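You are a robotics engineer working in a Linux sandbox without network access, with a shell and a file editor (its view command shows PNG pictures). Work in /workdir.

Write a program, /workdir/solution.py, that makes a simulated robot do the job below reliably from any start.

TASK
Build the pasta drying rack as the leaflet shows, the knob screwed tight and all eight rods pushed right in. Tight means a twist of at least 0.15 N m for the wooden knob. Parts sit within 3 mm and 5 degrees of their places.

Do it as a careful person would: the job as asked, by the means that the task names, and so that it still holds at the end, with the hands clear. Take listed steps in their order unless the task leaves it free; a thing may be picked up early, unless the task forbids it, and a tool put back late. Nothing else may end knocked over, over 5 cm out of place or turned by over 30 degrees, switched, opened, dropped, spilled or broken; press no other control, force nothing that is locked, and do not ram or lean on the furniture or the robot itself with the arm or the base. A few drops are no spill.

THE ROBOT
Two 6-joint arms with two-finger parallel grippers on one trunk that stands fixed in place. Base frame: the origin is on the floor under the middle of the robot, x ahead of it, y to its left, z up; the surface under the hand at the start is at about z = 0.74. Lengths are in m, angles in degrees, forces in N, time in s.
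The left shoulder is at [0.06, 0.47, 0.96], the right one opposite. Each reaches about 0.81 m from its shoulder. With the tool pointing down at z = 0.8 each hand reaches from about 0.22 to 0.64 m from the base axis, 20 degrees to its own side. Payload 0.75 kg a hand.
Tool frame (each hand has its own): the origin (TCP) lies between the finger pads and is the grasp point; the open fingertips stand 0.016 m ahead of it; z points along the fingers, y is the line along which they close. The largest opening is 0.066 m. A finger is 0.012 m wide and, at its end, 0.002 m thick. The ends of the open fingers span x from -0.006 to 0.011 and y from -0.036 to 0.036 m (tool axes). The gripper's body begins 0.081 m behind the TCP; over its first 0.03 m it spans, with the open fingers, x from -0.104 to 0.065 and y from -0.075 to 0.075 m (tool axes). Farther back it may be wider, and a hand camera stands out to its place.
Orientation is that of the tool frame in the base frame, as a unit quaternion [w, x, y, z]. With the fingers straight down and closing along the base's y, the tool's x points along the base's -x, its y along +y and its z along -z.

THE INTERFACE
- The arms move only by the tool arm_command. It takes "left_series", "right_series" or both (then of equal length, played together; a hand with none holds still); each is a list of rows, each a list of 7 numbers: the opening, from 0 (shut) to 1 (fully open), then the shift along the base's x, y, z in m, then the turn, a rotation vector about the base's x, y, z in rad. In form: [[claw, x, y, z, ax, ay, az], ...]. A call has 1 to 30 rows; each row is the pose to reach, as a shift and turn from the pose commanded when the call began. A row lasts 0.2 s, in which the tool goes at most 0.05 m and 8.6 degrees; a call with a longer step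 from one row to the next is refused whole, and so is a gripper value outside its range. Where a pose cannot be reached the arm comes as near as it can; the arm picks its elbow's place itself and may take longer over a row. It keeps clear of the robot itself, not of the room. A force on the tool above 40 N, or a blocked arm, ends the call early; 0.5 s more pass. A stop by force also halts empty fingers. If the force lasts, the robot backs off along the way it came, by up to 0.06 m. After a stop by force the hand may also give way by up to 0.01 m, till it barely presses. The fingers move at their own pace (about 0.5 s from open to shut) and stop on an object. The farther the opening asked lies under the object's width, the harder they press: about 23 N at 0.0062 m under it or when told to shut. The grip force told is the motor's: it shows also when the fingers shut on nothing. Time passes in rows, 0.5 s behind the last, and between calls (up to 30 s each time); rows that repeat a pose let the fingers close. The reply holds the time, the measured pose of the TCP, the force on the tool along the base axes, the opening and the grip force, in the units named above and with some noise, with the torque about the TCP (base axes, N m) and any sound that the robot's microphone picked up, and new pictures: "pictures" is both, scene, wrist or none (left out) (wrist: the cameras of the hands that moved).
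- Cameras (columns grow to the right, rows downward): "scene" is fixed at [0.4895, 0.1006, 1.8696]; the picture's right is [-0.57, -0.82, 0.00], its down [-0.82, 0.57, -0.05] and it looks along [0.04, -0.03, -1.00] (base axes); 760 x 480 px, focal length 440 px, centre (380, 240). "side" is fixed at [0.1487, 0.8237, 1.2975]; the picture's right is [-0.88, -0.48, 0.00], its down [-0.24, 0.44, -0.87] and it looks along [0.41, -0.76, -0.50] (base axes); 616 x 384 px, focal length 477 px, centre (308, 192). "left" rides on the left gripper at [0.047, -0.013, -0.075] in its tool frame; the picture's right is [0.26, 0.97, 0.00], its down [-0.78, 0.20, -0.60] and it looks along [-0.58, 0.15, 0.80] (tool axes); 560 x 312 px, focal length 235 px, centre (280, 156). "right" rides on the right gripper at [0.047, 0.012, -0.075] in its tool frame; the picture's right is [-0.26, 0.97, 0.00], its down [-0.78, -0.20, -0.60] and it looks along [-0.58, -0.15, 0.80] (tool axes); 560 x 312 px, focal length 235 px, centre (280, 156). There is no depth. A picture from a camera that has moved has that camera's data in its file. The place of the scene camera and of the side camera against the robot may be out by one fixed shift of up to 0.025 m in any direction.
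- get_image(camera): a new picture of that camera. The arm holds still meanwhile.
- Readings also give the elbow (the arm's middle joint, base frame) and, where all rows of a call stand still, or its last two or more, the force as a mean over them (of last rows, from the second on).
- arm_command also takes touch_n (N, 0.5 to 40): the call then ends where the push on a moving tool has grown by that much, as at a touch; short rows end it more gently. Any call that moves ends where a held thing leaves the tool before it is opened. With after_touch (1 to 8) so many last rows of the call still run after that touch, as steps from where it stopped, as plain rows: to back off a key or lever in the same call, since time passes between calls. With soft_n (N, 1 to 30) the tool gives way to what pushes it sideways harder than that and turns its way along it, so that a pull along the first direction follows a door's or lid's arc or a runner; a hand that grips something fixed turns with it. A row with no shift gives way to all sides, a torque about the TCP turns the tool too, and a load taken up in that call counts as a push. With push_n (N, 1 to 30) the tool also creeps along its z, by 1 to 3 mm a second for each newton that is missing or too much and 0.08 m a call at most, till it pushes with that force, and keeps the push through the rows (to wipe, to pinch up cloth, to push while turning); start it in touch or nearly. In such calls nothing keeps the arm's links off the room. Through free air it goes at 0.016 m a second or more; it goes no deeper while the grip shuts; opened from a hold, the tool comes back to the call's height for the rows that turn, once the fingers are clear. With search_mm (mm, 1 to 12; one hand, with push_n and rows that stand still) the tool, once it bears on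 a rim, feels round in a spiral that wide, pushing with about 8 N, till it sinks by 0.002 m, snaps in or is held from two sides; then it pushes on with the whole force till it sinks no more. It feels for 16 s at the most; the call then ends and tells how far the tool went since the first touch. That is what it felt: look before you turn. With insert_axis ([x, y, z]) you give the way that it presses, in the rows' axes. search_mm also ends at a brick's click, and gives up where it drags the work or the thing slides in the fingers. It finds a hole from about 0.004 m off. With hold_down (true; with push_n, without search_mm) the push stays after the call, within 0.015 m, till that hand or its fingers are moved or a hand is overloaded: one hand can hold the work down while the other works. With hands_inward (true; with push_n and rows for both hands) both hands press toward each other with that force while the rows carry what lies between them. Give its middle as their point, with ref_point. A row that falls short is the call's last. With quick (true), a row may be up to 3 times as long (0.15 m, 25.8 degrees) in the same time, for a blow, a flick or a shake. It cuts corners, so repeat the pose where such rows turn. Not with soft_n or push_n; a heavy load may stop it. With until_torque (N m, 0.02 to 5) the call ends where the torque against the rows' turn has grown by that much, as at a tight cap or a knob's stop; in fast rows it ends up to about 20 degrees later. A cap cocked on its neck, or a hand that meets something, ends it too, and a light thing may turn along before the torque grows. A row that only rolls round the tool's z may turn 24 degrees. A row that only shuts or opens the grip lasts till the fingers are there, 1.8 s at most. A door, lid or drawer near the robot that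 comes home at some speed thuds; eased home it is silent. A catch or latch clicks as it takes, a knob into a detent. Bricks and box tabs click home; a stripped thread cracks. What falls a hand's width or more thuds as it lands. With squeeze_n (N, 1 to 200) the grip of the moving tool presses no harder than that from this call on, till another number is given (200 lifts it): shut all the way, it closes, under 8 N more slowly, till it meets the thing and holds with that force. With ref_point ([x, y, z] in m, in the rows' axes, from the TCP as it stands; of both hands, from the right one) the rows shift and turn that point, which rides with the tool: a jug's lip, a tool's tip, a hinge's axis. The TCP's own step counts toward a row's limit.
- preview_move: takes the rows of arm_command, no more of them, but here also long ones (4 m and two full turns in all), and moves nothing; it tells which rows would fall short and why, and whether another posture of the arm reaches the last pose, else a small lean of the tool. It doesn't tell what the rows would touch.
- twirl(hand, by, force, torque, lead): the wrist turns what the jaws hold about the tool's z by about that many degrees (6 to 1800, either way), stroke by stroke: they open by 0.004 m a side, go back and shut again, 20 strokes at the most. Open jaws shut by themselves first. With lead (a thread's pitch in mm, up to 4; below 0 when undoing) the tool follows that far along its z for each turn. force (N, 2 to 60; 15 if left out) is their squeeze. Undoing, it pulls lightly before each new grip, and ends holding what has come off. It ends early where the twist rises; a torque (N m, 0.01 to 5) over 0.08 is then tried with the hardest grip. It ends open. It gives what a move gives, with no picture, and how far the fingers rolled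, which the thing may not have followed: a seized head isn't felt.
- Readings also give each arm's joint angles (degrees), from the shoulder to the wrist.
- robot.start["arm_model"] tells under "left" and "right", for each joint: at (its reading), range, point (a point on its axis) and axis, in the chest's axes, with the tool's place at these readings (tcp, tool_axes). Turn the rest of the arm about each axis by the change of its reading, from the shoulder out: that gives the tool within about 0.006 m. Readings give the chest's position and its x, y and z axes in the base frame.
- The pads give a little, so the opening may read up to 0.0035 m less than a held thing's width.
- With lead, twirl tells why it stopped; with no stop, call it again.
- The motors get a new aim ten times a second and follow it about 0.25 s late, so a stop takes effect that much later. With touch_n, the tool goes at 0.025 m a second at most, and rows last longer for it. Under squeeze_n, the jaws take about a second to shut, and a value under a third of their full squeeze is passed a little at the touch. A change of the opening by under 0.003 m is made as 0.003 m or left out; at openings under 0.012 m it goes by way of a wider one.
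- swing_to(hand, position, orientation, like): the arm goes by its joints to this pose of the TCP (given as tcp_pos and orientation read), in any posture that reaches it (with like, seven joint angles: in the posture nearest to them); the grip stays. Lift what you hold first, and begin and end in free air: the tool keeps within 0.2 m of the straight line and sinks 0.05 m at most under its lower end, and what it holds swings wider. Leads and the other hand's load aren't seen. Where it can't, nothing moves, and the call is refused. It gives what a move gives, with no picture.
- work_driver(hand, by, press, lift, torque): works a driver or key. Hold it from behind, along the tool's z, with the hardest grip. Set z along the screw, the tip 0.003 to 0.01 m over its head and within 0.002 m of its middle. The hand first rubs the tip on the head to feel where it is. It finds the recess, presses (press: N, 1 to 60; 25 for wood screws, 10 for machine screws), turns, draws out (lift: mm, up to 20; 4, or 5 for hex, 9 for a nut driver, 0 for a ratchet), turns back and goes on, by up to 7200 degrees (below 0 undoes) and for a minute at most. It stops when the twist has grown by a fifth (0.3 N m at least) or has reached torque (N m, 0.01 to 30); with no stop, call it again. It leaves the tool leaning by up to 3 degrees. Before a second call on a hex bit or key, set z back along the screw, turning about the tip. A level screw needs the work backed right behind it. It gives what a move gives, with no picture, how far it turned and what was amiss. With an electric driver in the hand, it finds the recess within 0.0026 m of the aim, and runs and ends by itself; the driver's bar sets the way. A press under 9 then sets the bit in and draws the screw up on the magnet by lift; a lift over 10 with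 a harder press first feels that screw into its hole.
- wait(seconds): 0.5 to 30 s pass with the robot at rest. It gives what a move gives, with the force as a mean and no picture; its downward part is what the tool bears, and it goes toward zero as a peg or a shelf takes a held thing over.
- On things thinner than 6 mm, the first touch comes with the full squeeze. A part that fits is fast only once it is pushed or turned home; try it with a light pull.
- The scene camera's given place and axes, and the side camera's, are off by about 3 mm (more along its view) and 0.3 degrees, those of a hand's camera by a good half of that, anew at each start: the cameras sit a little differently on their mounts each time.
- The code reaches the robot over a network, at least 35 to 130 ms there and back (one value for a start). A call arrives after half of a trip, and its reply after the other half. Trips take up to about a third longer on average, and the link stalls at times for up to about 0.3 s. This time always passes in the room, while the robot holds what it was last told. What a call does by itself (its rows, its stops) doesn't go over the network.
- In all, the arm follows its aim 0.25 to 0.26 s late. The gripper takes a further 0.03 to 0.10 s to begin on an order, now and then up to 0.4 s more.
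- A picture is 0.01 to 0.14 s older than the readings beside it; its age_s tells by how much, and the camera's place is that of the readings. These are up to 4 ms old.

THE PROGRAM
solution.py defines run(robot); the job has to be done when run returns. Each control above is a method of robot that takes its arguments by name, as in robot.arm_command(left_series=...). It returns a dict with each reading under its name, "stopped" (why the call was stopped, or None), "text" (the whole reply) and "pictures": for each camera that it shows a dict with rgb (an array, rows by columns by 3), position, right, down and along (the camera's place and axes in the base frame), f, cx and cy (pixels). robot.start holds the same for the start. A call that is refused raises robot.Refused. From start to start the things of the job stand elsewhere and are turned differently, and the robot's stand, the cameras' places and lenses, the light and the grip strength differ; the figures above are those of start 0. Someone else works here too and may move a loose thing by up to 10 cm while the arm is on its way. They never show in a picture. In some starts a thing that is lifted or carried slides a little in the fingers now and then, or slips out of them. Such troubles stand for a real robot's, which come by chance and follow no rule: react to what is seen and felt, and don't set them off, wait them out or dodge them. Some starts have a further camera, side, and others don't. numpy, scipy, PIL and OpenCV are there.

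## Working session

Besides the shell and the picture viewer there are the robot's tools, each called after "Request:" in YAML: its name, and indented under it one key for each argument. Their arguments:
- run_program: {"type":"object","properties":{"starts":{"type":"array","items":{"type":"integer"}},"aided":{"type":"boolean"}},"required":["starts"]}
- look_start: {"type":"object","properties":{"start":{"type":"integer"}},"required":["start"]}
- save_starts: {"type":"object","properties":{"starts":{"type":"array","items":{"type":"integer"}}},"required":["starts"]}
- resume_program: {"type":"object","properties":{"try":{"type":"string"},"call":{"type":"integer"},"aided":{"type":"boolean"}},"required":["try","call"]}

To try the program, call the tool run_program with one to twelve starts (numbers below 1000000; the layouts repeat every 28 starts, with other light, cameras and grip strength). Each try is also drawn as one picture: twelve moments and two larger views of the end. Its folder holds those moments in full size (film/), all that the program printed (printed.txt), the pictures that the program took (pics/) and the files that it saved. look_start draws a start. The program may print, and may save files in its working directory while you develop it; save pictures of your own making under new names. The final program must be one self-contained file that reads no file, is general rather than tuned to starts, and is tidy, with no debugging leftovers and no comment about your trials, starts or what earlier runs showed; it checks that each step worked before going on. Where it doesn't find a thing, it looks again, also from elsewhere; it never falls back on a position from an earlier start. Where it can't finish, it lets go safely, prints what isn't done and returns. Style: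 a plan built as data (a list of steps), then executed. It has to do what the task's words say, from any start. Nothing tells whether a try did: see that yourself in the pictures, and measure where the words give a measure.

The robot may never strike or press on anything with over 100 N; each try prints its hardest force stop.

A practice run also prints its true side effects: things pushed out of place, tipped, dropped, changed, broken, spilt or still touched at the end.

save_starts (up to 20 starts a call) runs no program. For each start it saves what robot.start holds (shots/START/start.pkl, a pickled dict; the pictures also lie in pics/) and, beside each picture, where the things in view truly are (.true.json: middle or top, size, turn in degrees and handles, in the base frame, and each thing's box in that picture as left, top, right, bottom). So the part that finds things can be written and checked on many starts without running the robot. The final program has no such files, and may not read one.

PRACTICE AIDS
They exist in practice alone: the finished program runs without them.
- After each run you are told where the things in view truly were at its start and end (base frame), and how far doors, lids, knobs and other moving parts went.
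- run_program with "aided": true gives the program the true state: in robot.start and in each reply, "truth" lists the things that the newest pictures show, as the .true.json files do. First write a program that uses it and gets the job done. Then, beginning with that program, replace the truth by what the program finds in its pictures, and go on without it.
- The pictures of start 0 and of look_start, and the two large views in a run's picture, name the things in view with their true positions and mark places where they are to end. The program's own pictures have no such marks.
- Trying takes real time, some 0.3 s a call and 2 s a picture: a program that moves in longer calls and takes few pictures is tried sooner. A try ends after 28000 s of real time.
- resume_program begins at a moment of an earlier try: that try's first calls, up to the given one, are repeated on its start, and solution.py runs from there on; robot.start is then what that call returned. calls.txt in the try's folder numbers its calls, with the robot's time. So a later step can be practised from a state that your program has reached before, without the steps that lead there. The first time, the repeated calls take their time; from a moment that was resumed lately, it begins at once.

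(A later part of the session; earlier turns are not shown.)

```bash
cd /workdir; cat dev/src/70_rack*
```

```text
# ---------------------------------------------------------------- the steps of the job

KNOB_REACH = 0.492
KNOB_LOOSE, KNOB_TIGHT = 0.2452, 0.239
LEVELS = {"pale hub": POST_SHOULDER, "spacer": POST_SHOULDER + HUB_HEIGHT, "dark hub": POST_SHOULDER + HUB_HEIGHT + SPACER_HEIGHT}
TWIST_SOUGHT, TWIST_ENOUGH = 0.28, 0.21
HUBS = ("pale hub", "dark hub")


def symmetries(kind):
    """The poses, in its own axes, in which a part takes up the same room."""
    turns = [Pose(R=rz(angle * DEG)) for angle in range(0, 360, 30 if kind in ("rod", "knob") else 90)]
    if kind in ("post", "knob"):
        return turns
    flip = Pose((0, 0, 2 * GRIP_POINTS[kind][0] * (kind != "rod")), rx(np.pi))
    return turns + [each @ flip for each in turns]


class Rack:
    """What it takes to build the rack."""

    def __init__(self, world):
        self.world, self.hands, self.lookout = world, Hands(world), Lookout(world)

    def survey(self):
        self.lookout.survey()

    def empty_hands(self):
        for thing in self.world.things.values():
            if thing.arm:
                self.hands.put_down(thing.arm, thing, thing.pose.p)

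    def drags(self):
        """Ways (cost, points, small parts in the way, boxes swept) for the foot to come within the knob's reach."""
        world, foot = self.world, self.world.things["foot"]
        others = [thing for thing in world.things.values() if thing is not foot and not thing.arm]
        boxes = [(thing, at, half) for thing in others for at, half in placed(thing.pose, thing.shape.bulk)]
        owners, boxes = np.array([box[0].name for box in boxes]), stacked([box[1:] for box in boxes])
        small, overhang = np.isin(owners, SMALL_PARTS), FOOT_HALF * np.abs(foot.pose.R[0, :2]).sum()
        for arm, radius, angle in itertools.product(world.arms.values(), (0.475, 0.45), range(36, 70, 3)):
            goal = arm.chain.shoulder * (1, 1, 0) + radius * rz(-np.sign(arm.chain.shoulder[1]) * angle * DEG)[:, 0] + TABLE * UP
            if goal[0] - overhang < 0.215:
                continue
            cost = ((level_distance(goal, world.other(arm).chain.shoulder) - 0.58) / 0.05) ** 2
            cost += sum((max(0, 0.3 - level_distance(goal, thing.pose.p)) / 0.06) ** 2 for thing in others if thing.kind in ("rest", "holder"))
            crowding = {thing.name for thing in others if thing.name in SMALL_PARTS and level_distance(goal, thing.pose.p) < 0.15}
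            aside = np.cross(UP, unit(goal - foot.pose.p))
            for bend, share in [(0, 0.5), *itertools.product((-0.1, -0.05, 0.05, 0.1), (0.15, 0.5, 0.85))]:
                corners = [foot.pose.p, foot.pose.p + share * (goal - foot.pose.p) + bend * aside, goal]
                points = np.vstack([np.linspace(a, b, 9)[1:] for a, b in zip(corners, corners[1:])])
                swept = [box for point in points for box in placed(Pose(point, foot.pose.R), foot.shape.bulk)]
                gaps = gaps_between(boxes, stacked(swept))
                now = gaps_between(boxes, stacked(bulk_of([foot])))
                close = gaps < np.minimum(0.022, now - 0.003)
                if not (close & ~small).any():
                    blockers = [thing for thing in others if thing.name in crowding | set(owners[close])]
                    yield cost + 5 * len(blockers) + 15 * abs(bend) + 3 * norm(goal - foot.pose.p), [corners[0], *points[1::2]], blockers, swept

    def bring_foot(self):
        """Slides the foot to where a hand can turn the knob from straight above."""
        world, foot, planner = self.world, self.world.things["foot"], self.hands.planner
        for _ in range(8):
            self.lookout.review()
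            if level_distance(foot.pose.p, world.nearest_arm(foot.pose.p).chain.shoulder) < KNOB_REACH:
                return
            for _, points, blockers, swept in sorted(self.drags(), key=lambda drag: drag[0] + planner.chance()):
                how = planner.drag(foot, points, blockers)
                if how:
                    break
            else:
                self.empty_hands()
                raise Trouble("the foot has no way to come within reach")
            note("drag", how[0].name, np.array(points)[:, :2].round(3).tolist(), [b.name for b in blockers])
            if blockers:
                self.hands.shift(blockers[0], blockers[0].pose.p, [(at, half + 0.02) for at, half in swept])
            else:
                self.hands.drag(foot, points, *how)
            for arm in world.arms.values():
                world.park(arm)
        raise Trouble("the foot does not come within reach")

    def stand_post(self):
        """Stands the post in the foot, after bringing that within reach again if it has been moved."""
        if self.world.things["post"].seat is None:
            self.bring_foot()
        self.hands.join([self.world.things["post"]], self.joint("post"), self.world.arms.values())

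    def joint(self, name):
        """Where the named part goes."""
        things = self.world.things
        post, stack = things["post"], [things[part] for part in reversed(LEVELS) if things[part].seat is not None]
        if name == "post":
            seats = [Pose((0, 0, FOOT_HEIGHT)) @ each for each in symmetries(name)]
            return Joint(things["foot"], seats, (0, 0, FOOT_HEIGHT), -UP, TENON_LENGTH)
        if name == "knob":
            seats = [Pose((0, 0, KNOB_LOOSE)) @ each for each in symmetries(name)]
            return Joint(post, seats, (0, 0, STUD_TOP), -UP, STUD_TOP - KNOB_LOOSE, 10 * DEG, stack)
        seats = [Pose((0, 0, LEVELS[name]), rz(45 * DEG * (name == "dark hub"))) @ each for each in symmetries(name)]
        return Joint(post, seats, (0, 0, NECK_TOP), -UP, NECK_TOP - LEVELS[name], 40 * DEG,
                     [post] + [thing for thing in stack if thing.name != name])

    def fit_part(self, name):
        if self.world.things[name].carrier is None:
            self.lookout.review()
        self.hands.join([self.world.things[name]], self.joint(name), self.world.arms.values())

    def twist(self, arm):
        return abs(arm.read("moment")[2])

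    def stroke(self, arm, end, snug):
        """Turns the held knob towards the wrist's end angle; gives the twists felt in small steps once it is snug."""
        twists, way = [], np.sign(end - arm.aim[5])
        while (end - arm.aim[5]) * way > 5 * DEG:
            if snug:
                arm.roll(arm.aim[5] + way * 4 * DEG, 4 * DEG)
                twists.append(self.twist(arm))
                if max(twists) > TWIST_SOUGHT or len(twists) > 7 and min(twists[-6:]) > 0.14:
                    break
                snug = len(twists) < 6 or max(twists[-6:]) > 0.14
            else:
                stopped = arm.roll(arm.aim[5] + way * min(50 * DEG, (end - arm.aim[5]) * way), 8 * DEG, until_torque=0.1)
                snug = stopped or self.twist(arm) > 0.15
                note("turn", round(arm.aim[5] / DEG), stopped, self.twist(arm))
        return twists

    def tighten_knob(self):
        world, knob, joint = self.world, self.world.things["knob"], self.joint("knob")
        if knob.carrier is not joint.carrier:
            self.fit_part("knob")
        arm = world.nearest_arm(knob.pose.p)
        begin, end = arm.zero[5] + np.array([-150, 150]) * DEG * arm.chain.sense

        def grip(height=0.0):
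            """The wrist wound back, with the fingers round the knob's rim."""
            point = joint.carrier.pose((0, 0, knob.place.p[2] + 0.028 + height))
            q = arm.solve(Pose(point, tool_axes(heading(point - arm.chain.shoulder), 0)))
            return np.r_[q[:5], begin]

        arm.set_opening(0.048)
        postures = [grip(), np.r_[grip()[:5], 0], np.r_[grip()[:5], np.pi / 2], grip(0.03)]
        self.hands.post_hands(arm, joint, [(knob.shape, knob.pose, joint.opening)], postures)
        twists = []
        for stroke in range(16):
            if not self.hands.watch(arm, knob, joint, (1, 3)) and stroke == 0:
                raise Trouble("the knob is not to be seen on the post")
            arm.settle(arm.tool(grip()), 0.0012, tries=3)
            arm.set_opening(0)
            try:
                if not self.hands.holds(arm, knob):
                    if arm.opening < 0.015:
                        knob.lose()
                    raise Trouble("the fingers did not close on the knob")
                arm.press(arm.target, -2.5 * UP * (knob.place.p[2] > KNOB_LOOSE - 0.002))
                twists = self.stroke(arm, end, bool(twists) and twists[-1] > 0.14)
            finally:
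                arm.set_opening(0.048)
            note("stroke", stroke, round(knob.place.p[2] * 1e3, 1), twists, truth_of(world, "knob"), truth_of(world, "foot"))
            knob.seat = Pose((0, 0, max(KNOB_TIGHT, knob.seat.p[2] - 0.0008)), knob.seat.R)
            arm.glide(arm.target.shifted(0.02 * UP))
            if max(twists, default=0) > TWIST_SOUGHT or len(twists) > 7 and np.median(twists[-4:]) > TWIST_ENOUGH:
                self.hands.watch(arm, knob, joint, (1, 3))
                note("tight", knob.place.p * 1e3)
                if knob.place.p[2] > KNOB_TIGHT + 0.0028:
                    raise Trouble("the knob has seized before it is down")
                return
            arm.roll(begin, 20 * DEG)
        raise Trouble("the knob does not come tight")

    def rod_joint(self, hub, hole):
        mouth = rod_hole(hole)
        seats = [mouth @ Pose((0, 0, ROD_LENGTH / 2 - ROD_DEPTH)) @ each for each in symmetries("rod")]
        witnesses = [hub] + [self.world.things[name] for name in SMALL_PARTS if name != hub.name]
        return Joint(hub, seats, mouth.p, -mouth.R[:, 2], ROD_DEPTH, None, witnesses)

    def rods_in(self, hub, hole):
        return [rod for rod in self.world.all("rod")
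                if rod.carrier is hub and unit(rod.seat.p[:2]) @ rod_hole(hole).R[:2, 2] > 0.9]

    def fit_rod(self, name, number):
        """Fills one hole of the hub; the two holes to the left are the left hand's, the others the right's."""
        world, hub = self.world, self.world.things[name]
        if hub.order is None:
            hub.order = sorted(range(4), key=lambda hole: -(hub.pose @ rod_hole(hole)).p[1])
        rank = (0, 3, 1, 2)[number]
        hole, arm = hub.order[rank], world.arms[HANDS[rank // 2]]
        spare = [rod for rod in world.all("rod") if rod.seat is None and not rod.missing]
        spare.sort(key=lambda rod: (world.nearest_arm(rod.pose.p) is not arm, norm(rod.pose.p - hub.pose.p)))
        held = [rod for rod in spare if rod.arm]
        underfoot = [rod for rod in spare if rod.tumbled and level_distance(rod.pose.p, hub.pose.p) < 0.2]
        self.hands.join(self.rods_in(hub, hole) or held or underfoot or spare, self.rod_joint(hub, hole), [arm])

    def recover(self):
        """After a mishap: frees the hands, puts down what keeps failing, and finds what was dropped or moved."""
        world = self.world
        for arm in world.arms.values():
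            arm.rest()
            for thing in world.held(arm):
                if not self.hands.holds(arm, thing):
                    thing.lose()
            if not world.held(arm):
                arm.set_opening(max(arm.opening, 0.03))
            space = world.space(arm)
            for step in (-0.05 * arm.target.R[:, 2], 0.05 * UP) if space.gap(arm.aim) < 0.01 else ():
                q = arm.posture(arm.target.shifted(step))
                if q is not None and space.gap(q) > space.gap(arm.aim) and np.abs(q - arm.aim).max() < 0.6:
                    arm.glide(arm.tool(q), 0.006)
                    break
        for arm in world.arms.values():
            for thing in world.held(arm):
                if self.hands.planner.whim == 3 and thing.kind != "post":
                    thing.tumbled = True
                    self.hands.put_down(arm, thing, thing.pose.p)
            world.park(arm)
        self.lookout.review()

    def withdraw(self):
        """Puts down whatever is still held, and takes the hands clear."""
            self.empty_hands()
        for arm in self.world.arms.values():
            with contextlib.suppress(Trouble):
                self.world.park(arm)


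# ---------------------------------------------------------------- the plan

PLAN = [
    ("find the parts", Rack.survey),
    ("bring the foot within reach", Rack.bring_foot),
    ("stand the post in the foot", Rack.stand_post),
    ("slide the pale hub onto the post", Rack.fit_part, "pale hub"),
    ("slide the spacer onto the post", Rack.fit_part, "spacer"),
    ("slide the dark hub onto the post", Rack.fit_part, "dark hub"),
    ("set the knob on the post", Rack.fit_part, "knob"),
    ("screw the knob tight", Rack.tighten_knob),
    *[(f"push rod {number + 1} into the {hub}", Rack.fit_rod, hub, number)
      for hub in HUBS for number in range(4)],
    *[(f"check rod {number + 1} of the {hub}", Rack.fit_rod, hub, number)
      for number in (0, 2, 1, 3) for hub in HUBS],
]
ATTEMPTS = 10


def carry_out(rack, action, *arguments):
    """Does one step, with new attempts after mishaps; gives the last trouble if none of them worked."""
    trouble = None
    for attempt in range(ATTEMPTS):
        rack.hands.planner.whim = attempt % 4
        try:
            if trouble and action is not Rack.survey:
                rack.recover()
            action(rack, *arguments)
            return None
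        except Exception as error:
            note("TROUBLE", error, "" if isinstance(error, Trouble) else traceback.format_exc())
            trouble = error
    return trouble


def build(rack, plan):
    for index, (title, *step) in enumerate(plan):
        note("STEP", title, rack.world.link.reading["time_s"], round(time.process_time()))
        trouble = carry_out(rack, *step)
        if trouble:
            print(f"Stopped: {trouble}. Not done: " + "; ".join(title for title, *_ in plan[index:]) + ".")
            break
        checkpoint(rack.world, title)
    else:
        print("The rack is built.")
    rack.withdraw()
```

```bash
cd /workdir; cat dev/src/60_hands*
```

```text
# ---------------------------------------------------------------- choosing grasps and postures

WIDTHS = {"post": 2 * POST_HALF, "pale hub": 2 * HUB_HALF, "dark hub": 2 * HUB_HALF, "spacer": 2 * SPACER_HALF,
          "knob": 0.032, "rod": 2 * ROD_RADIUS}
GRIP_POINTS = {"post": (0.08, 0.115, 0.148), "pale hub": (HUB_HEIGHT / 2,), "dark hub": (HUB_HEIGHT / 2,),
               "spacer": (SPACER_HEIGHT / 2,), "knob": (0.0195,), "rod": (-0.025, 0.0, 0.025)}
STRETCHES = {"post": [(0, 0, 0), (3, 9, 0), (3, -9, 0), (6, 18, 0), (6, -18, 0)],
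             "spacer": [(0, 0, 0), (3, 15, 0), (3, -15, 0)], "knob": [(0, 0, 0), (1, 0, 0.004), (3, 0, 0.007)],
             "pale hub": [(0, 0, 0), (1, 0, 0.011), (3, 0, 0.021)], "dark hub": [(0, 0, 0), (1, 0, 0.011), (3, 0, 0.021)]}
HOOKING = {"foot": (FOOT_HEIGHT - 0.009, 10, 13), "pale hub": (HUB_HEIGHT - 0.006, 4, 3), "dark hub": (HUB_HEIGHT - 0.006, 4, 3)}
STAND_OFF = 0.055
POST_LEAN = 1.9 * DEG


def open_for(thing):
    return min(FULL_OPENING, WIDTHS[thing.kind] + (0.02 if thing.kind == "rod" else 0.035))


def backed(tool, distance):
    return tool.shifted(-distance * tool.R[:, 2])


def grasps(thing, anyhow=False):
    """Poses of the tool, in the thing's axes, that close the fingers level on it, each with a cost.

    With 'anyhow' they only serve to move it: steep ones are preferred, and a small part may be taken by its ends.
    """
    pose, axis, ends = thing.pose, thing.pose.R[:, 2], anyhow and thing.kind in ("spacer", "knob")
    if thing.kind in ("rod", "knob"):
        step = 15 if ends or abs(axis[2]) > 0.9 else 180
        across = [rz(heading(axis) + angle * DEG)[:, 1] for angle in range(0, 360, step)]
    else:
        across = [side * line for side in (1, -1) for line in pose.R.T[:2 + ends] if abs(line[2]) < 0.5]
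    tilts = [tilt for tilt in range(-90, 91, 5) if tilt % 10 == 0 or 30 < abs(tilt) < 60]
    heights, stretches, palm = GRIP_POINTS[thing.kind], STRETCHES.get(thing.kind, [(0, 0, 0)]), stacked(HAND_BODY)
    if thing.kind == "spacer" and abs(axis[2]) < 0.7 and not anyhow:
        heights = heights[0] + np.array([-0.006, 0.006])
    if thing.kind == "rod" and anyhow:
        heights, stretches = (0.0, -0.04, 0.04, -0.07, 0.07), [(0, 0, 0), (4, 30, 0), (4, -30, 0)]
    for square_on, height, tilt, (cost, twist, short) in itertools.product(across, heights, tilts, stretches):
        y = rz(twist * DEG) @ square_on
        ahead = unit(np.cross(y, UP))
        z = ahead * np.sin(tilt * DEG) - UP * np.cos(tilt * DEG)
        z = unit(z - y * (y @ z))
        tool = backed(Pose(pose((0, 0, height)) - short * np.sign(tilt) * ahead, np.c_[np.cross(y, z), y, z]), GRIP_DEPTH)
        floor = TABLE + (0.0075 if thing.kind == "rod" and pose.p[2] > TABLE + 0.013 else 0.0035)
        lowest = tool([(x, 0, 0.02) for x in (-0.006, 0.006)] + [(x, 0, 0.008) for x in (-0.012, 0.012)])[:, 2].min()
        grasp = pose.inv() @ tool.shifted(max(0, floor - lowest) * UP)
        if thing.kind not in ("rod", "post") or gaps_between(palm, stacked(placed(grasp.inv(), thing.shape.bulk))).min() > 0.008:
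            yield cost + 8 * abs(square_on @ axis) + anyhow * ((tilt / 25) ** 2 + (thing.kind == "rod") * 40 * abs(height)), grasp


def squared(kind, place):
    """A thing's place in the tool once the closing fingers have centred it and turned it flat against them."""
    y = place.R[1]
    if kind in ("rod", "knob"):
        flat = unit(y * (1, 1, 0)) if abs(y[2]) < 0.35 else y
    else:
        flat = np.sign(y) * (np.abs(y) == np.abs(y).max())
    centre = place.local(GRIP_DEPTH * UP)[2] * UP
    R = place.R @ turn(np.cross(flat, y))
    return Pose(place(centre) * (1, 0, 1) - R @ centre, R)


def before(thing, tool, distance):
    """The tool that far from the thing on its way there, which is a steep way for what lies on the table."""
    away = -tool.R[:, 2]
    if thing.pose.p[2] < TABLE + 0.025:
        away = unit(away * (1, 1, 0) + UP * max(away[2], 1.7 * norm(away[:2])))
    return tool.shifted(distance * away)


def pick_tools(thing, grasp):
    """The tool's poses before, at and after the pick."""
    tool = thing.pose @ grasp
    return [before(thing, tool, STAND_OFF), tool] + [tool.shifted(0.05 * UP)] * (thing.carrier is None)


def hook_tools(arm, thing, points):
    """The steepest poses with the shut fingertips in the thing's hole while the thing is at the points; or None.

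    The fingertips go well into the foot's socket only from corner to corner.
    """
    tools, first = [], heading(points[0] - arm.chain.shoulder)
    corner = first + wrap(thing.pose.yaw + 45 * DEG - first, np.pi / 2)
    for point in points:
        azimuth = heading(point - arm.chain.shoulder)
        for tilt in np.arange(0, 56, 2) * DEG:
            R = tool_axes(azimuth, tilt, (azimuth - corner) * (thing.kind == "foot"))
            tip = tool_axes(azimuth, tilt) @ (0.007 * np.sin(tilt), 0, 0.021)
            tool = Pose(point + HOOKING[thing.kind][0] * UP - tip, R)
            q = arm.posture(tool)
            if q is not None and abs(q[3]) < 1 and q[2] > 42 * DEG and q[1] < 67 * DEG:
                tools.append(tool)
                break
        else:
            return None
    return tools


class Joint:
    """Where a thing goes: its possible seats on a carrier, the mouth, the way in and how far it goes."""

    def __init__(self, carrier, seats, mouth, way, depth, tilt=None, witnesses=()):
        self.carrier, self.seats, self.depth, self.tilt = carrier, seats, depth, tilt
        self.mouth, self.way = np.array(mouth, float), np.array(way, float)
        self.witnesses = list(witnesses) or [carrier]
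        self.level = bool(abs(self.inward[2]) < 0.5)

    @property
    def inward(self):
        return self.carrier.pose.R @ self.way

    @property
    def opening(self):
        return self.carrier.pose(self.mouth)

    def beyond(self, course):
        """How far the carrier has been pushed past where the course has it."""
        return (self.carrier.pose.p - course.carrier.pose.p) @ course.inward

    def tool(self, seat, grasp, short=0.0):
        """The tool's pose when the thing is that far short of its seat."""
        return (self.carrier.pose @ seat @ grasp).shifted(-short * self.inward)

    def tools(self, seat, grasp):
        home = self.tool(seat, grasp)
        return [self.tool(seat, grasp, self.depth + 0.024), home, backed(home, 0.04)]

    def tip(self, seat):
        """The point of the thing that goes in first, in its own axes."""
        return seat.local(self.mouth + self.depth * self.way)

    def misfit(self, thing, seat):
        """How far the thing is short of its seat, how far its tip is off to the side, and its slant."""
        wanted = self.carrier.pose @ seat
        miss = thing.pose(self.tip(seat)) - wanted(self.tip(seat))
        slant = rotvec(thing.pose.R @ wanted.R.T)
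        if thing.kind in ("rod", "knob"):
            slant = np.cross(thing.pose.R[:, 2], wanted.R[:, 2])
        return -miss @ self.inward, norm(np.cross(miss, self.inward)), norm(slant)

    def contains(self, thing, seat):
        short, aside, _ = self.misfit(thing, seat)
        return short < self.depth - 0.005 and aside < 0.007

    def course(self, offset=(0, 0)):
        """The joint as it lies under the push, aimed up and aside by the offset; a level push leans the post."""
        if not self.level:
            return self
        hub, post, way = self.carrier.pose, self.carrier.carrier.pose, unit(self.inward * (1, 1, 0))
        corner = np.abs(way @ post.R[:, :2]).sum()
        lean = (corner * POST_LEAN - way @ post.R[:, 2]) * np.cross(UP, way)
        leaned = hub.swung(post.p + corner * POST_HALF * way, lean).shifted(np.dot(offset, [UP, np.cross(UP, way)]))
        give = (leaned(self.mouth) - hub(self.mouth)) @ way
        return Joint(Thing(self.carrier.name, leaned), self.seats, self.mouth - give * self.way, self.way, self.depth + give)

    def dislike(self, tool):
        """How badly the hand's own camera sees the joint."""
        if self.level:
            x, _, z = tool.local(self.carrier.pose(self.mouth + self.depth * self.way))
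            return min(3.0, ((np.arctan2(0.047 - x, z + 0.075) - 45 * DEG) / (20 * DEG)) ** 2)
        return 0.0 if self.tilt is None else ((np.arctan2(-tool.R[2, 0], -tool.R[2, 2]) - self.tilt) / (25 * DEG)) ** 2

    def bad_side(self, eye, other_eye, former_eye):
        """How badly the joint is seen from the eye, if it is perhaps seen from another and was from a former one."""
        cost = ((np.arcsin(unit(self.opening - eye) @ self.inward) - 20 * DEG) / (22 * DEG)) ** 2
        for second, weight, power in ((other_eye, 5, 2), (former_eye, 12, 4)):
            if second is not None:
                cost += weight * np.dot(*unit(np.cross([eye, second] - self.opening, self.inward))) ** power
        return cost


class Planner:
    """Chooses how to hold things and from where to watch; 'whim' varies the choice after a mishap."""

    def __init__(self, world):
        self.world, self.whim, self.random = world, 0.0, np.random.default_rng(2)

    def chance(self):
        return self.whim * self.random.random()

    def seat(self, space, joint, grasp, limit=40.0, least=0.0015):
        """The cheapest (cost, seat, joint angles) for a thing held like this; or None."""
        best = None
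        for seat in joint.seats:
            tools = joint.tools(seat, grasp)
            dislike = joint.dislike(tools[1]) + self.chance()
            rated = dislike < limit and space.rate(tools, least, limit - dislike)
            if rated:
                limit = rated[0] + dislike
                best = limit, seat, rated[1]
        return best

    def grasp(self, thing, joint, arms, limit=25.0):
        """The cheapest (cost, arm, grasp) that suits the pick and, if one is given, the joint; or None."""
        best, least = None, 0.0015 - 0.001 * self.whim
        choices = list(grasps(thing, joint is None and thing.tumbled and thing.carrier is None))
        for arm in arms:
            space = self.world.space(arm, [thing], open_for(thing), other_at=[])
            picks = [(cost, space.rate(pick_tools(thing, grasp), least, limit - cost), grasp) for cost, grasp in choices]
            picks = [(cost + rated[0] + self.chance(), grasp) for cost, rated, grasp in picks if rated]
            for cost, grasp in sorted(picks, key=lambda pick: pick[0]):
                held = squared(thing.kind, grasp.inv()).inv()
                seated = cost < limit and (self.seat(space, joint, held, (limit - cost) / 2) if joint else [0.0])
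                if seated:
                    limit = cost + 2 * seated[0]
                    best = limit, arm, grasp
        return best

    def grasp_at(self, thing, place, *conditions):
        """The cheapest grasp if the thing lay at the place."""
        was = thing.carrier, thing.place
        thing.carrier, thing.place = None, place
        choice = self.grasp(thing, *conditions)
        thing.carrier, thing.place = was
        return choice

    def drag(self, thing, points, ignore=()):
        """The arm that can slide the thing through the points, and its joint angles above the first; or None."""
        for arm in sorted(self.world.free_arms(), key=lambda arm: norm(points[-1] - arm.chain.shoulder)):
            tools = hook_tools(arm, thing, points)
            if tools:
                tools = [before(thing, tools[0], 0.07), *tools, before(thing, tools[-1], 0.07)]
                rated = self.world.space(arm, [thing, *ignore], 0.0, other_at=[]).rate(tools, 0.004)
                if rated:
                    return arm, rated[1][0]
        return None

    def vantage(self, watcher, joint, shown, other_at, former_eye):
        """Joint angles from which the watcher's camera sees each (shape, pose, spot) round that spot; or None."""
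        world, point, other = self.world, np.mean([spot for *_, spot in shown], 0), self.world.other(watcher)
        space, view = world.space(watcher, opening=FULL_OPENING, other_at=other_at), world.look(watcher.name)
        solids = arm_boxes(other, other_at[0], other.opening) + [
            box for thing in world.things.values() if not thing.arm for box in placed(thing.pose, thing.shape.solids)]
        mount, choices = world.mounts[watcher.name], []
        other_eye = other.tool(other_at[0])(world.mounts[other.name].p) if world.held(other) else None
        for azimuth, tilt, roll, distance, aim in itertools.product(range(-90, 91, 18), range(0, 76, 15), (0, 50, -50),
                                                                    (0.06, 0.1, 0.15, 0.21), (0.46, 0.25)):
            R = tool_axes(heading(point - watcher.chain.shoulder) + azimuth * DEG, tilt * DEG, roll * DEG)
            tool = Pose(point - R @ (mount.p[0] - aim * (distance - mount.p[2]), 0, distance), R)
            cost = joint.bad_side(tool(mount.p), other_eye, former_eye) + (distance / 0.12) ** 2 + (roll / 100) ** 2
            cost += 8 * np.sum(~view.shows(view.project([spot for *_, spot in shown], tool @ mount)))
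            choices.append((cost + self.chance(), tool))
        best, limit = None, 30.0
        for cost, tool in sorted(choices, key=lambda choice: choice[0]):
            rated = cost < limit and space.rate([tool], 0.02, limit - cost)
            if rated:
                eye = tool @ mount
                losses = []  # dev
                for shape, pose, spot in shown:
                    points = pose(shape.outline(pose.local(eye.p), 0.02)[0])
                    points = points[np.linalg.norm(points - spot, axis=1) < 0.05]
                    lost = hidden(eye.p, points, solids) | ~view.shows(view.project(points, eye))
                    cost += 6 * (lost.mean() if len(points) else 1)
                    losses.append(round(float(lost.mean()), 1) if len(points) else 1)  # dev
                if cost + rated[0] < limit:
                    best, limit = rated[1][0], cost + rated[0]
                    info = losses, other_eye is not None and round(np.arccos(np.dot(*unit(np.cross([eye.p, other_eye] - joint.opening, joint.inward)))) / DEG), round(np.arcsin(unit(joint.opening - eye.p) @ joint.inward) / DEG), round(norm(joint.opening - eye.p) * 1e3), round(rated[0], 1), former_eye is not None and round(np.arccos(np.dot(*unit(np.cross([eye.p, former_eye] - joint.opening, joint.inward)))) / DEG)  # dev
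        note("vantage", watcher.name, round(float(limit), 1), best is not None and info)
        return best

    def free_places(self, thing, resting, near, shunned):
        """Places on the table with room round them for the thing to lie so, the nearest to the point first."""
        world = self.world
        others = [other for other in world.things.values() if other is not thing and not other.arm]
        boxes = stacked([*shunned, *FURNITURE[1:], *bulk_of(others)])
        low, high = sorted(rest.pose.p[1] for rest in world.all("rest"))
        places = [Pose((x, y, TABLE), rz(self.random.uniform(-np.pi, np.pi))) @ resting
                  for x in np.arange(0.28, 0.66, 0.025) for y in np.arange(low - 0.15, high + 0.15, 0.025)]
        places = [place for place in places if gaps_between(stacked(placed(place, thing.shape.bulk)), boxes).min() > 0.055]
        slots = [rest.pose @ at for rest in world.all("rest") for at in ON_REST if thing.kind == "rod"]
        slots = [slot for slot in slots if all(norm(rod.pose.p - slot.p) > 0.03 for rod in world.all("rod"))]
        return slots + sorted(places, key=lambda place: norm(place.p - near))

    def set_downs(self, arm, thing, near, shunned):
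        """Ways (joint, seat, joint angles) to set the held thing on the table, the most upright and nearest first."""
        space, grasp = self.world.space(arm, [thing], open_for(thing), other_at=[]), thing.place.inv()
        for resting in restings(thing.kind):
            count = 0
            for place in self.free_places(thing, resting, near, shunned):
                seats = [Pose(place.p, rz(angle * DEG) @ place.R) @ flip for flip in symmetries(thing.kind)
                         for angle in ([0] if resting.lean else [0, 45])]
                for drop in (0.0, 0.004, 0.009) if count < 25 else ():
                    joint = Joint(Thing("foot", Pose(drop * UP)), seats, place.p, -UP, 0.01)
                    seated = self.seat(space, joint, grasp, 6 + 4 * self.whim, 0.0005)
                    if seated:
                        count += 1
                        yield joint, *seated[1:]
                        break
```

```bash
cd /workdir; cat dev/src/65_join*
```

```text
# ---------------------------------------------------------------- taking things and putting them together

ALIGNED = 0.0008
SEATED = 0.0015
PECKS = np.array([(0, 0), (0.5, 0), (-1.2, 0), (0.8, 0.8), (0.8, -0.8)]) / 1000
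SHORTFALLS = {"rod": 0.002, "knob": 0.003}


class Hands:
    """Picking, putting down and joining, each under the cameras' eyes."""

    def __init__(self, world):
        self.world, self.planner, self.lookout = world, Planner(world), Lookout(world)

    def holds(self, arm, thing):
        return 0.68 * WIDTHS[thing.kind] < arm.opening < WIDTHS[thing.kind] + 0.004

    def take(self, arm, thing, grasp, witnesses=()):
        """Closes the fingers on the thing."""
        world = self.world
        arm.set_opening(open_for(thing))
        if not world.space(arm, [thing]).rate(pick_tools(thing, grasp), 0):
            world.park(world.other(arm))
        beside = [rod for rod in world.all("rod") if thing.kind == "rod" and rod is not thing and not rod.missing
                  and rod.carrier is thing.carrier and norm(rod.pose.p - thing.pose.p) < 0.15]
        for back in (STAND_OFF, 0.028, 0):
            rated = world.space(arm, [thing]).rate(pick_tools(thing, grasp), -0.003)
            if not rated:
                raise Trouble(f"the fingers have no room at the {thing.name}")
            if back == STAND_OFF:
                world.travel(arm, rated[1][0])
            else:
                arm.settle(before(thing, thing.pose @ grasp, back), 0.003 if back else 0.0013, tries=2 if back else 3)
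            views = [world.look(arm.name)]
            if world.see(views, [thing], [*beside, *witnesses], (1.5, 4) if back else (0.7,)):
                if back and thing.kind == "rod" and thing.carrier is None:
                    world.find_ends(views, thing)
            elif back == STAND_OFF:
                thing.missing = thing.carrier is None
                raise Trouble(f"the {thing.name} is not where it was")
        if abs(arm.pose.local((thing.pose @ grasp).p)[1]) > 0.0018:
            arm.settle(thing.pose @ grasp, 0.0013, tries=2)
        arm.set_opening(0)
        note("closed", thing.name, round(arm.opening * 1e3, 1), arm.read("gripper_force"), arm.pose.local((thing.pose @ grasp).p) * 1e3, truth_of(world, thing.name))
        if not self.holds(arm, thing):
            arm.set_opening(open_for(thing))
            raise Trouble(f"the fingers did not close on the {thing.name}")
        thing.hand_over(arm)
        thing.place = squared(thing.kind, thing.place)

    def pick(self, arm, thing, grasp):
        self.take(arm, thing, grasp)
        arm.glide(arm.target.shifted(0.05 * UP), 0.006)
        self.world.see([self.world.look(arm.name)], [thing])

    def let_go(self, arm, thing, carrier=None, seat=None):
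        arm.set_opening(open_for(thing))
        thing.hand_over(carrier, seat)
        arm.glide(backed(arm.target, 0.042), 0.008)

    def put_down(self, arm, thing, near, shunned=(), suits=lambda place: True):
        """Sets the held thing on a free place of the table, one that suits if there is any."""
        ways, others = itertools.tee(self.planner.set_downs(arm, thing, near, shunned))
        way = next((way for way in ways if suits(way[1])), None) or next(others, None)
        if way is None:
            raise Trouble(f"there is no place to put the {thing.name} down")
        joint, seat, chain = way
        note("put down", thing.name, seat.p, round(seat.lean / DEG), truth_of(self.world, thing.name))
        self.world.travel(arm, chain[0])
        arm.glide(joint.tool(seat, thing.place.inv(), 0.002), 0.005)
        arm.press(arm.target, -3 * UP)
        self.let_go(arm, thing)
        thing.place, thing.tumbled = seat, thing.tumbled or bool(seat.lean > 0.1)
        if thing.tumbled and thing.kind in SMALL_PARTS:
            thing.missing = not self.lookout.scrutinise(thing)
            if thing.missing:
                raise Trouble(f"the {thing.name} did not stay where it was put")

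    def pull(self, arm, thing, tools, ways):
        """Moves the hooked fingers through the poses, but no farther than the thing comes along."""
        _, down, pull = HOOKING[thing.kind]
        arm.press(arm.target, -down * UP)
        for tool, way in zip(tools, ways):
            arm.press(tool, pull * way - down * UP, 0.005)
            lag = arm.pose.p - arm.target.p
            note("dragged", tool.p, lag * 1e3, truth_of(self.world, thing.name))
            if norm(lag) > 0.028 or lag[2] < -0.007:
                break

    def drag(self, thing, points, arm, first):
        """Slides a thing through the points, with the shut fingertips in its hole."""
        world, least = self.world, 0.75 if thing.kind == "foot" else 0.5
        world.park(world.other(arm))
        arm.set_opening(FULL_OPENING)
        world.travel(arm, first)
        if not world.see([world.look(arm.name)], [thing], wides=(2, 5)) or level_distance(thing.pose.p, points[0]) > 0.015:
            thing.missing = True
            raise Trouble(f"the {thing.name} is not where it was")
        tools = hook_tools(arm, thing, [thing.pose.p, *points[1:]]) or hook_tools(arm, thing, points)
        arm.set_opening(0)
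        arm.settle(tools[0].shifted(0.018 * UP), 0.001, -UP)
        try:
            arm.press(tools[0])
            if world.see([world.look(arm.name)], [thing], wides=(2,), least=least):
                self.pull(arm, thing, tools[1:], unit(np.diff(points, axis=0)))
        finally:
            thing.place = Pose(arm.pose((0, 0, 0.019)) * (1, 1, 0) + thing.pose.p[2] * UP, thing.pose.R)
            arm.press(arm.pose)
            arm.glide(before(thing, arm.pose, 0.07))
            arm.set_opening(FULL_OPENING)
        thing.missing = not world.see([world.look(arm.name)], [thing], wides=(5, 15), least=least)
        if thing.missing:
            raise Trouble(f"the {thing.name} did not come along")

    def draw_near(self, thing):
        """Slides a hub that is too far off to be gripped to where it can be."""
        world, planner, pose = self.world, self.planner, thing.pose
        others = stacked(bulk_of(other for other in world.things.values() if other is not thing))
        room = min(0.018, gaps_between(stacked(bulk_of([thing])), others).min() - 0.003)
        for length, angle, arm in itertools.product((0.06, 0.09, 0.13), (0, 20, -20, 40, -40, 60, -60), world.arms.values()):
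            way = rz(angle * DEG) @ unit((arm.chain.shoulder - pose.p) * (1, 1, 0))
            points = np.linspace(pose.p, pose.p + length * way, 4)
            swept = stacked([box for point in points[1:] for box in placed(Pose(point, pose.R), thing.shape.bulk)])
            how = gaps_between(swept, others).min() > room and planner.drag(thing, points)
            if how and planner.grasp_at(thing, Pose(points[-1], pose.R), None, [arm], 3.0):
                return self.drag(thing, points, *how)
        raise Trouble(f"the {thing.name} is out of reach")

    def shift(self, thing, near, shunned=(), suits=lambda place: True):
        """Moves a loose thing to another place on the table."""
        choice = self.planner.grasp(thing, None, self.world.free_arms())
        if choice:
            self.pick(choice[1], thing, choice[2])
            self.put_down(choice[1], thing, near, shunned, suits)
        elif thing.kind in HOOKING:
            self.draw_near(thing)
        else:
            raise Trouble(f"the {thing.name} is out of reach")

    def watch(self, arm, thing, joint, wides=(1.0, 4.0), earlier=()):
        """Updates the thing and its joint from both hands' cameras; gives the views if both were seen."""
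        world = self.world
        for old in (earlier, ()):
            views = [world.look(each.name) for each in (arm, world.other(arm))]
            if world.see([*views, *old], [thing], joint.witnesses, wides, witnessed=True):
                return views
        return []

    def post_hands(self, arm, joint, shown, postures, former_eye=None):
        """Sends the arm to the last of its postures, and the other hand to where it sees the joint and each
        (shape, pose, spot) while the arm is in the first."""
        world, watcher, witness = self.world, self.world.other(arm), joint.witnesses[0]
        watcher.set_opening(FULL_OPENING)
        shown = [*shown, (witness.shape, witness.pose, joint.opening)]
        for _ in range(2):
            q = self.planner.vantage(watcher, joint, shown, postures + [arm.aim], former_eye)
            if q is None:
                world.park(watcher)
            else:
                world.travel(watcher, q)
            posted = watcher.aim
            world.travel(arm, postures[-1])
            if watcher.aim is posted:
                break

    def present(self, arm, thing, joint, former_eye=None):
        """Brings the held thing near its joint, and the other hand to watch; gives its seat."""
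        world, grasp = self.world, thing.place.inv()
        seated = self.planner.seat(world.space(arm, [thing], open_for(thing), other_at=[]), joint, grasp, least=-0.003)
        if not seated:
            self.put_down(arm, thing, thing.pose.p)
            raise Trouble(f"the {thing.name} has to be held in another way")
        _, seat, chain = seated
        near = joint.tool(seat, grasp, joint.depth + 0.004)
        spots = [joint.opening] + [joint.opening - ROD_LENGTH * joint.inward] * joint.level
        shown = [(thing.shape, near @ thing.place, spot) for spot in spots]
        self.post_hands(arm, joint, shown, [arm.solve(near), *chain[::-1]], former_eye)
        return seat

    def align(self, arm, thing, joint, seat, offset, earlier):
        """Brings the held thing's tip to just before the mouth; gives the joint as it will lie under the push."""
        for look in range(4):
            was = joint.opening
            views = self.watch(arm, thing, joint, (1, 4, 9), earlier)
            if not views:
                raise Trouble(f"the {thing.name} and its place are not both to be seen")
            if not joint.level and level_distance(was, joint.opening) > 0.02:
                raise Trouble(f"the {joint.carrier.name} has been moved")
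            if joint.level and look == 0:
                self.world.find_ends(views, thing)
                earlier = earlier + views[:1]
            course = joint.course(offset)
            short, aside, slant = course.misfit(thing, seat)
            note("misfit", round((short - course.depth) * 1e3, 1), round(aside * 1e3, 1), round(slant / DEG, 1), round(joint.misfit(thing, seat)[0] * 1e3), truth_of(self.world, thing.name), truth_of(self.world, "post"))
            aligned = short < course.depth + 0.008 and aside < ALIGNED * (1 + look / 4) and slant < 1.2 * DEG
            if aligned or joint.level and joint.contains(thing, seat):
                break
            gap = 0.004 if aside < 0.009 and slant < 6 * DEG else 0.02
            arm.settle(course.tool(seat, thing.place.inv(), course.depth + gap), ALIGNED, course.inward, thing.place(joint.tip(seat)), 3)
        return course

    def lower(self, arm, thing, joint, seat, radius):
        """Lowers the thing a little way in, feeling round so widely if it bears on the rim; tells whether it went in."""
        reach = min(joint.depth, 0.008)
        aim = joint.tool(seat, thing.place.inv(), joint.depth - reach)
        arm.press(aim, pace=0.002)
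        for step in range(1, 7):
            short, aside, slant = joint.misfit(thing, seat)
            note("enter", step, True, round((short - joint.depth) * 1e3, 1), round(aside * 1e3, 1), round(slant / DEG, 1), truth_of(self.world, thing.name))
            if short < joint.depth - reach / 2 and aside < 0.004:
                arm.press(aim, -4 * UP)
                seen = self.watch(arm, thing, joint, (2.0, 5.0))
                short, aside, slant = joint.misfit(thing, seat)
                note("entered", bool(seen), round((short - joint.depth) * 1e3, 1), round(aside * 1e3, 1), round(slant / DEG, 1), truth_of(self.world, thing.name))
                return bool(seen) and short < joint.depth - reach / 2 and slant < (4 + self.planner.whim) * DEG
            if aside > 0.002 + radius:
                break
            side = radius * (step > 1) * rz(step * 2.4)[:, 0]
            arm.press(aim.swung(joint.opening, (2, -2, 0)[step % 3] * DEG * UP).shifted(side), -3 * UP, 0.002)
        return False

    def press_down(self, arm, thing, joint, seat):
        """Pushes the entered thing down to the end of its way."""
        home = joint.tool(seat, thing.place.inv())
        arm.press(home)
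        for force, twist in ((5, 0), (9, 1.5), (13, -1.5)):
            arm.press(home.swung(joint.opening, twist * DEG * UP), -force * UP)
            note("pushed", force, np.array(joint.misfit(thing, seat)) * (1e3, 1e3, 1 / DEG), truth_of(self.world, thing.name))
            if joint.misfit(thing, seat)[0] < SEATED or thing.kind == "knob":
                break
        arm.press(arm.pose)

    def draw_back(self, arm, thing, seat, course, gap):
        """Takes the held thing's tip back to that far before the mouth."""
        arm.press(arm.target.shifted((course.misfit(thing, seat)[0] - course.depth - gap) * course.inward))

    def feed(self, arm, rod, joint, seat, course):
        """Pushes the rod's tip past the mouth, never so far that the foot tips much; tells whether it went in."""
        rod.entered, short, aside = True, joint.depth - 0.005, np.zeros(3)
        for _ in range(3):
            arm.press(course.tool(seat, rod.place.inv(), short).shifted(aside), pace=0.002)
            if not self.watch(arm, rod, joint, (2.0, 4.0)):
                break
            miss = rod.pose(joint.tip(seat)) - joint.opening
            note("enter", _ + 0, True, round(-miss @ joint.inward * 1e3, 1), round(norm(np.cross(miss, joint.inward)) * 1e3, 1), round(miss[2] * 1e3, 1), round(joint.beyond(course) * 1e3, 1), truth_of(self.world, rod.name), truth_of(self.world, "post"))
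            if norm(np.cross(miss, joint.inward)) > 0.006:
                break
            if miss @ joint.inward > 0.003:
                return True
            if miss @ joint.inward < -0.001 and joint.beyond(course) > 0:
                rod.place = rod.place.shifted(-(miss @ joint.inward) * joint.inward @ arm.pose.R)
                break
            aside = aside - miss + joint.inward * (miss @ joint.inward)
            short -= np.clip(0.004 - joint.beyond(course), 0, 0.004)
        self.draw_back(arm, rod, seat, course, 0.0)
        seen = self.watch(arm, rod, joint, (2.0, 6.0))
        note("eased", bool(seen), np.array(joint.misfit(rod, seat)) * (1e3, 1e3, 1 / DEG), truth_of(self.world, rod.name), truth_of(self.world, "post"))
        return bool(seen) and joint.contains(rod, seat)

    def push_in(self, arm, rod, joint, seat, course, upright):
        """Pushes the rod to the bottom of its hole and lets the post come back upright; tells whether it was in the hole."""
        rod.entered, beyond, across = True, 0.002, np.cross(UP, course.inward)
        for pitch in (0, 1.5, -1.5, 0):
            arm.press(course.tool(seat, rod.place.inv(), -beyond).swung(course.carrier.pose(joint.mouth), pitch * DEG * across), pace=0.002)
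            self.watch(arm, rod, joint, (2.0, 4.0))
            note("pushed", np.array(joint.misfit(rod, seat)) * (1e3, 1e3, 1 / DEG), round(joint.beyond(course) * 1e3, 1), truth_of(self.world, rod.name), truth_of(self.world, "post"))
            if joint.misfit(rod, seat)[0] < 0.0008 and joint.beyond(course) > -0.001:
                break
            beyond += np.clip(0.002 - joint.beyond(course), 0, 0.004)
        if joint.misfit(rod, seat)[0] > 0.008:
            return False
        hub = upright.towards(course.carrier.pose, 0.45)
        arm.press((hub @ seat @ rod.place.inv()).swung(hub(joint.mouth), -DEG * across), pace=0.0015)
        return True

    def push_home(self, arm, thing, joint, seat, course, upright):
        if joint.level:
            return self.push_in(arm, thing, joint, seat, course, upright)
        self.press_down(arm, thing, joint, seat)
        return True

    def release(self, arm, thing, joint, seat):
        self.let_go(arm, thing, joint.carrier, seat)
        thing.place = seat

    def insert(self, arm, thing, joint):
        """Puts the held thing in; the post, and whatever does not go in at once, is watched from two sides in turn."""
        seat, earlier = self.present(arm, thing, joint), []
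        for peck in PECKS:
            if peck.any() or thing.kind == "post":
                earlier = [self.world.look(self.world.other(arm).name)]
                seat = self.present(arm, thing, joint, earlier[0].camera.p)
            course = self.align(arm, thing, joint, seat, peck * (1 + self.planner.whim) + (0.0005, 0), earlier)
            upright, inside = joint.carrier.pose, False
            with contextlib.suppress(Trouble):
                if joint.level:
                    inside = self.feed(arm, thing, joint, seat, course)
                else:
                    inside = self.lower(arm, thing, joint, seat, 0.001 + norm(peck))
                inside = inside and self.push_home(arm, thing, joint, seat, course, upright)
            if inside or not self.holds(arm, thing):
                return self.release(arm, thing, joint, seat)
            self.draw_back(arm, thing, seat, course, 0.022)
            thing.entered = False
        raise Trouble(f"the {thing.name} does not go in")

    def measure(self, thing, joint, arm, allowed):
        """How far a joined thing is short of home, or None if it is not there, and whether that is clear to see.

        Unless it is seen to be within the allowed shortfall, it is looked at again from elsewhere.
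        """
        world, views, short, clear = self.world, [], None, False
        for watcher in [None] + sorted(world.arms.values(), key=lambda each: norm(each.chain.shoulder - thing.pose.p)):
            if watcher:
                arm = world.other(watcher)
                world.park(arm)
                spot = thing.pose.p - joint.inward * ROD_LENGTH / 2 if joint.level else joint.opening
                self.post_hands(arm, joint, [(thing.shape, thing.pose, spot)], [arm.aim])
            new = [world.look(each.name) for each in ([watcher] if watcher else [arm, world.other(arm)])]
            if world.see(new + views, [thing], joint.witnesses, (2.0, 6.0), witnessed=True):
                views = new + views
                clear = not joint.level or world.gauge(new, thing) or world.gauge(views, thing)
                short = joint.misfit(thing, thing.seat)[0]
                note("shortfall", thing.name, np.array(joint.misfit(thing, thing.seat)) * (1e3, 1e3, 1 / DEG), clear, truth_of(self.world, thing.name), truth_of(self.world, joint.carrier.name))
                if clear and short < allowed:
                    break
        return short, clear

    def reseat(self, thing, joint):
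        """Takes hold of a joined thing again and pushes it home."""
        seat, arms, joint = thing.seat, self.world.arms.values(), copy.copy(joint)
        joint.seats = [seat]
        choice = self.planner.grasp(thing, joint, arms, 8.0) or self.planner.grasp(thing, None, arms)
        if not choice:
            raise Trouble(f"the {thing.name} cannot be reached to push it home")
        _, arm, grasp = choice
        chain = self.world.space(arm, [thing], open_for(thing), other_at=[]).rate(pick_tools(thing, grasp), -0.003)[1]
        arm.set_opening(open_for(thing))
        self.post_hands(arm, joint, [(thing.shape, thing.pose, joint.opening)], chain[::-1])
        self.take(arm, thing, grasp, joint.witnesses)
        try:
            self.push_home(arm, thing, joint, seat, joint.course(), joint.carrier.pose)
        finally:
            self.release(arm, thing, joint, seat)
        return arm

    def confirm(self, thing, joint, arm):
        """Makes sure that the joined thing is there and home."""
        for pushes in range(3):
            doubts = pushes + self.planner.whim
            allowed = SHORTFALLS.get(thing.kind, SEATED) + 0.0004 * min(doubts, 3)
            short, clear = self.measure(thing, joint, arm, allowed)
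            if short is None or short > joint.depth - 0.001:
                thing.lose()
                raise Trouble(f"the {thing.name} is not in its place")
            if short < allowed and (clear or doubts):
                return
            arm = self.reseat(thing, joint)
        raise Trouble(f"the {thing.name} does not go right home")

    def fetch(self, things, joint, arms):
        """Picks up one of the things in a grasp that suits the joint, after moving it to a better place if need be."""
        planner, long = self.planner, things[0].kind in ("post", "rod")
        for limit in np.array([9.0, 16.0, 30.0, 30.0, 30.0][long:]) + 2 * planner.whim:
            for thing in things:
                choice = planner.grasp(thing, joint, arms, 5.0) or planner.grasp(thing, joint, self.world.arms.values(), limit)
                if choice:
                    note("fetch", thing.name, round(float(choice[0]), 1), choice[1].name, choice[2].p * 1e3, round(180 - (thing.pose @ choice[2]).lean / DEG))
                    self.pick(choice[1], thing, choice[2])
                    return thing
            thing = things[planner.random.integers(min(len(things), 2))]
            if limit >= 30 or not long:
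                note("shift", thing.name)
                self.shift(thing, joint.carrier.pose.p * (1, 0.5, 0) + (0.12, 0, TABLE),
                           suits=lambda place: planner.grasp_at(thing, place, joint, arms, 16.0))
        raise Trouble(f"the {thing.name} cannot be held in a way that suits its place")

    def join(self, things, joint, arms):
        """Puts one of the things into the joint, or goes on with one that is held or there."""
        thing = next((thing for thing in things if thing.carrier is not None), None) or self.fetch(things, joint, arms)
        arm = thing.arm
        if arm:
            checkpoint(self.world, thing.name + " picked")
            self.insert(arm, thing, joint)
        self.confirm(thing, joint, arm or self.world.nearest_arm(thing.pose.p))
```

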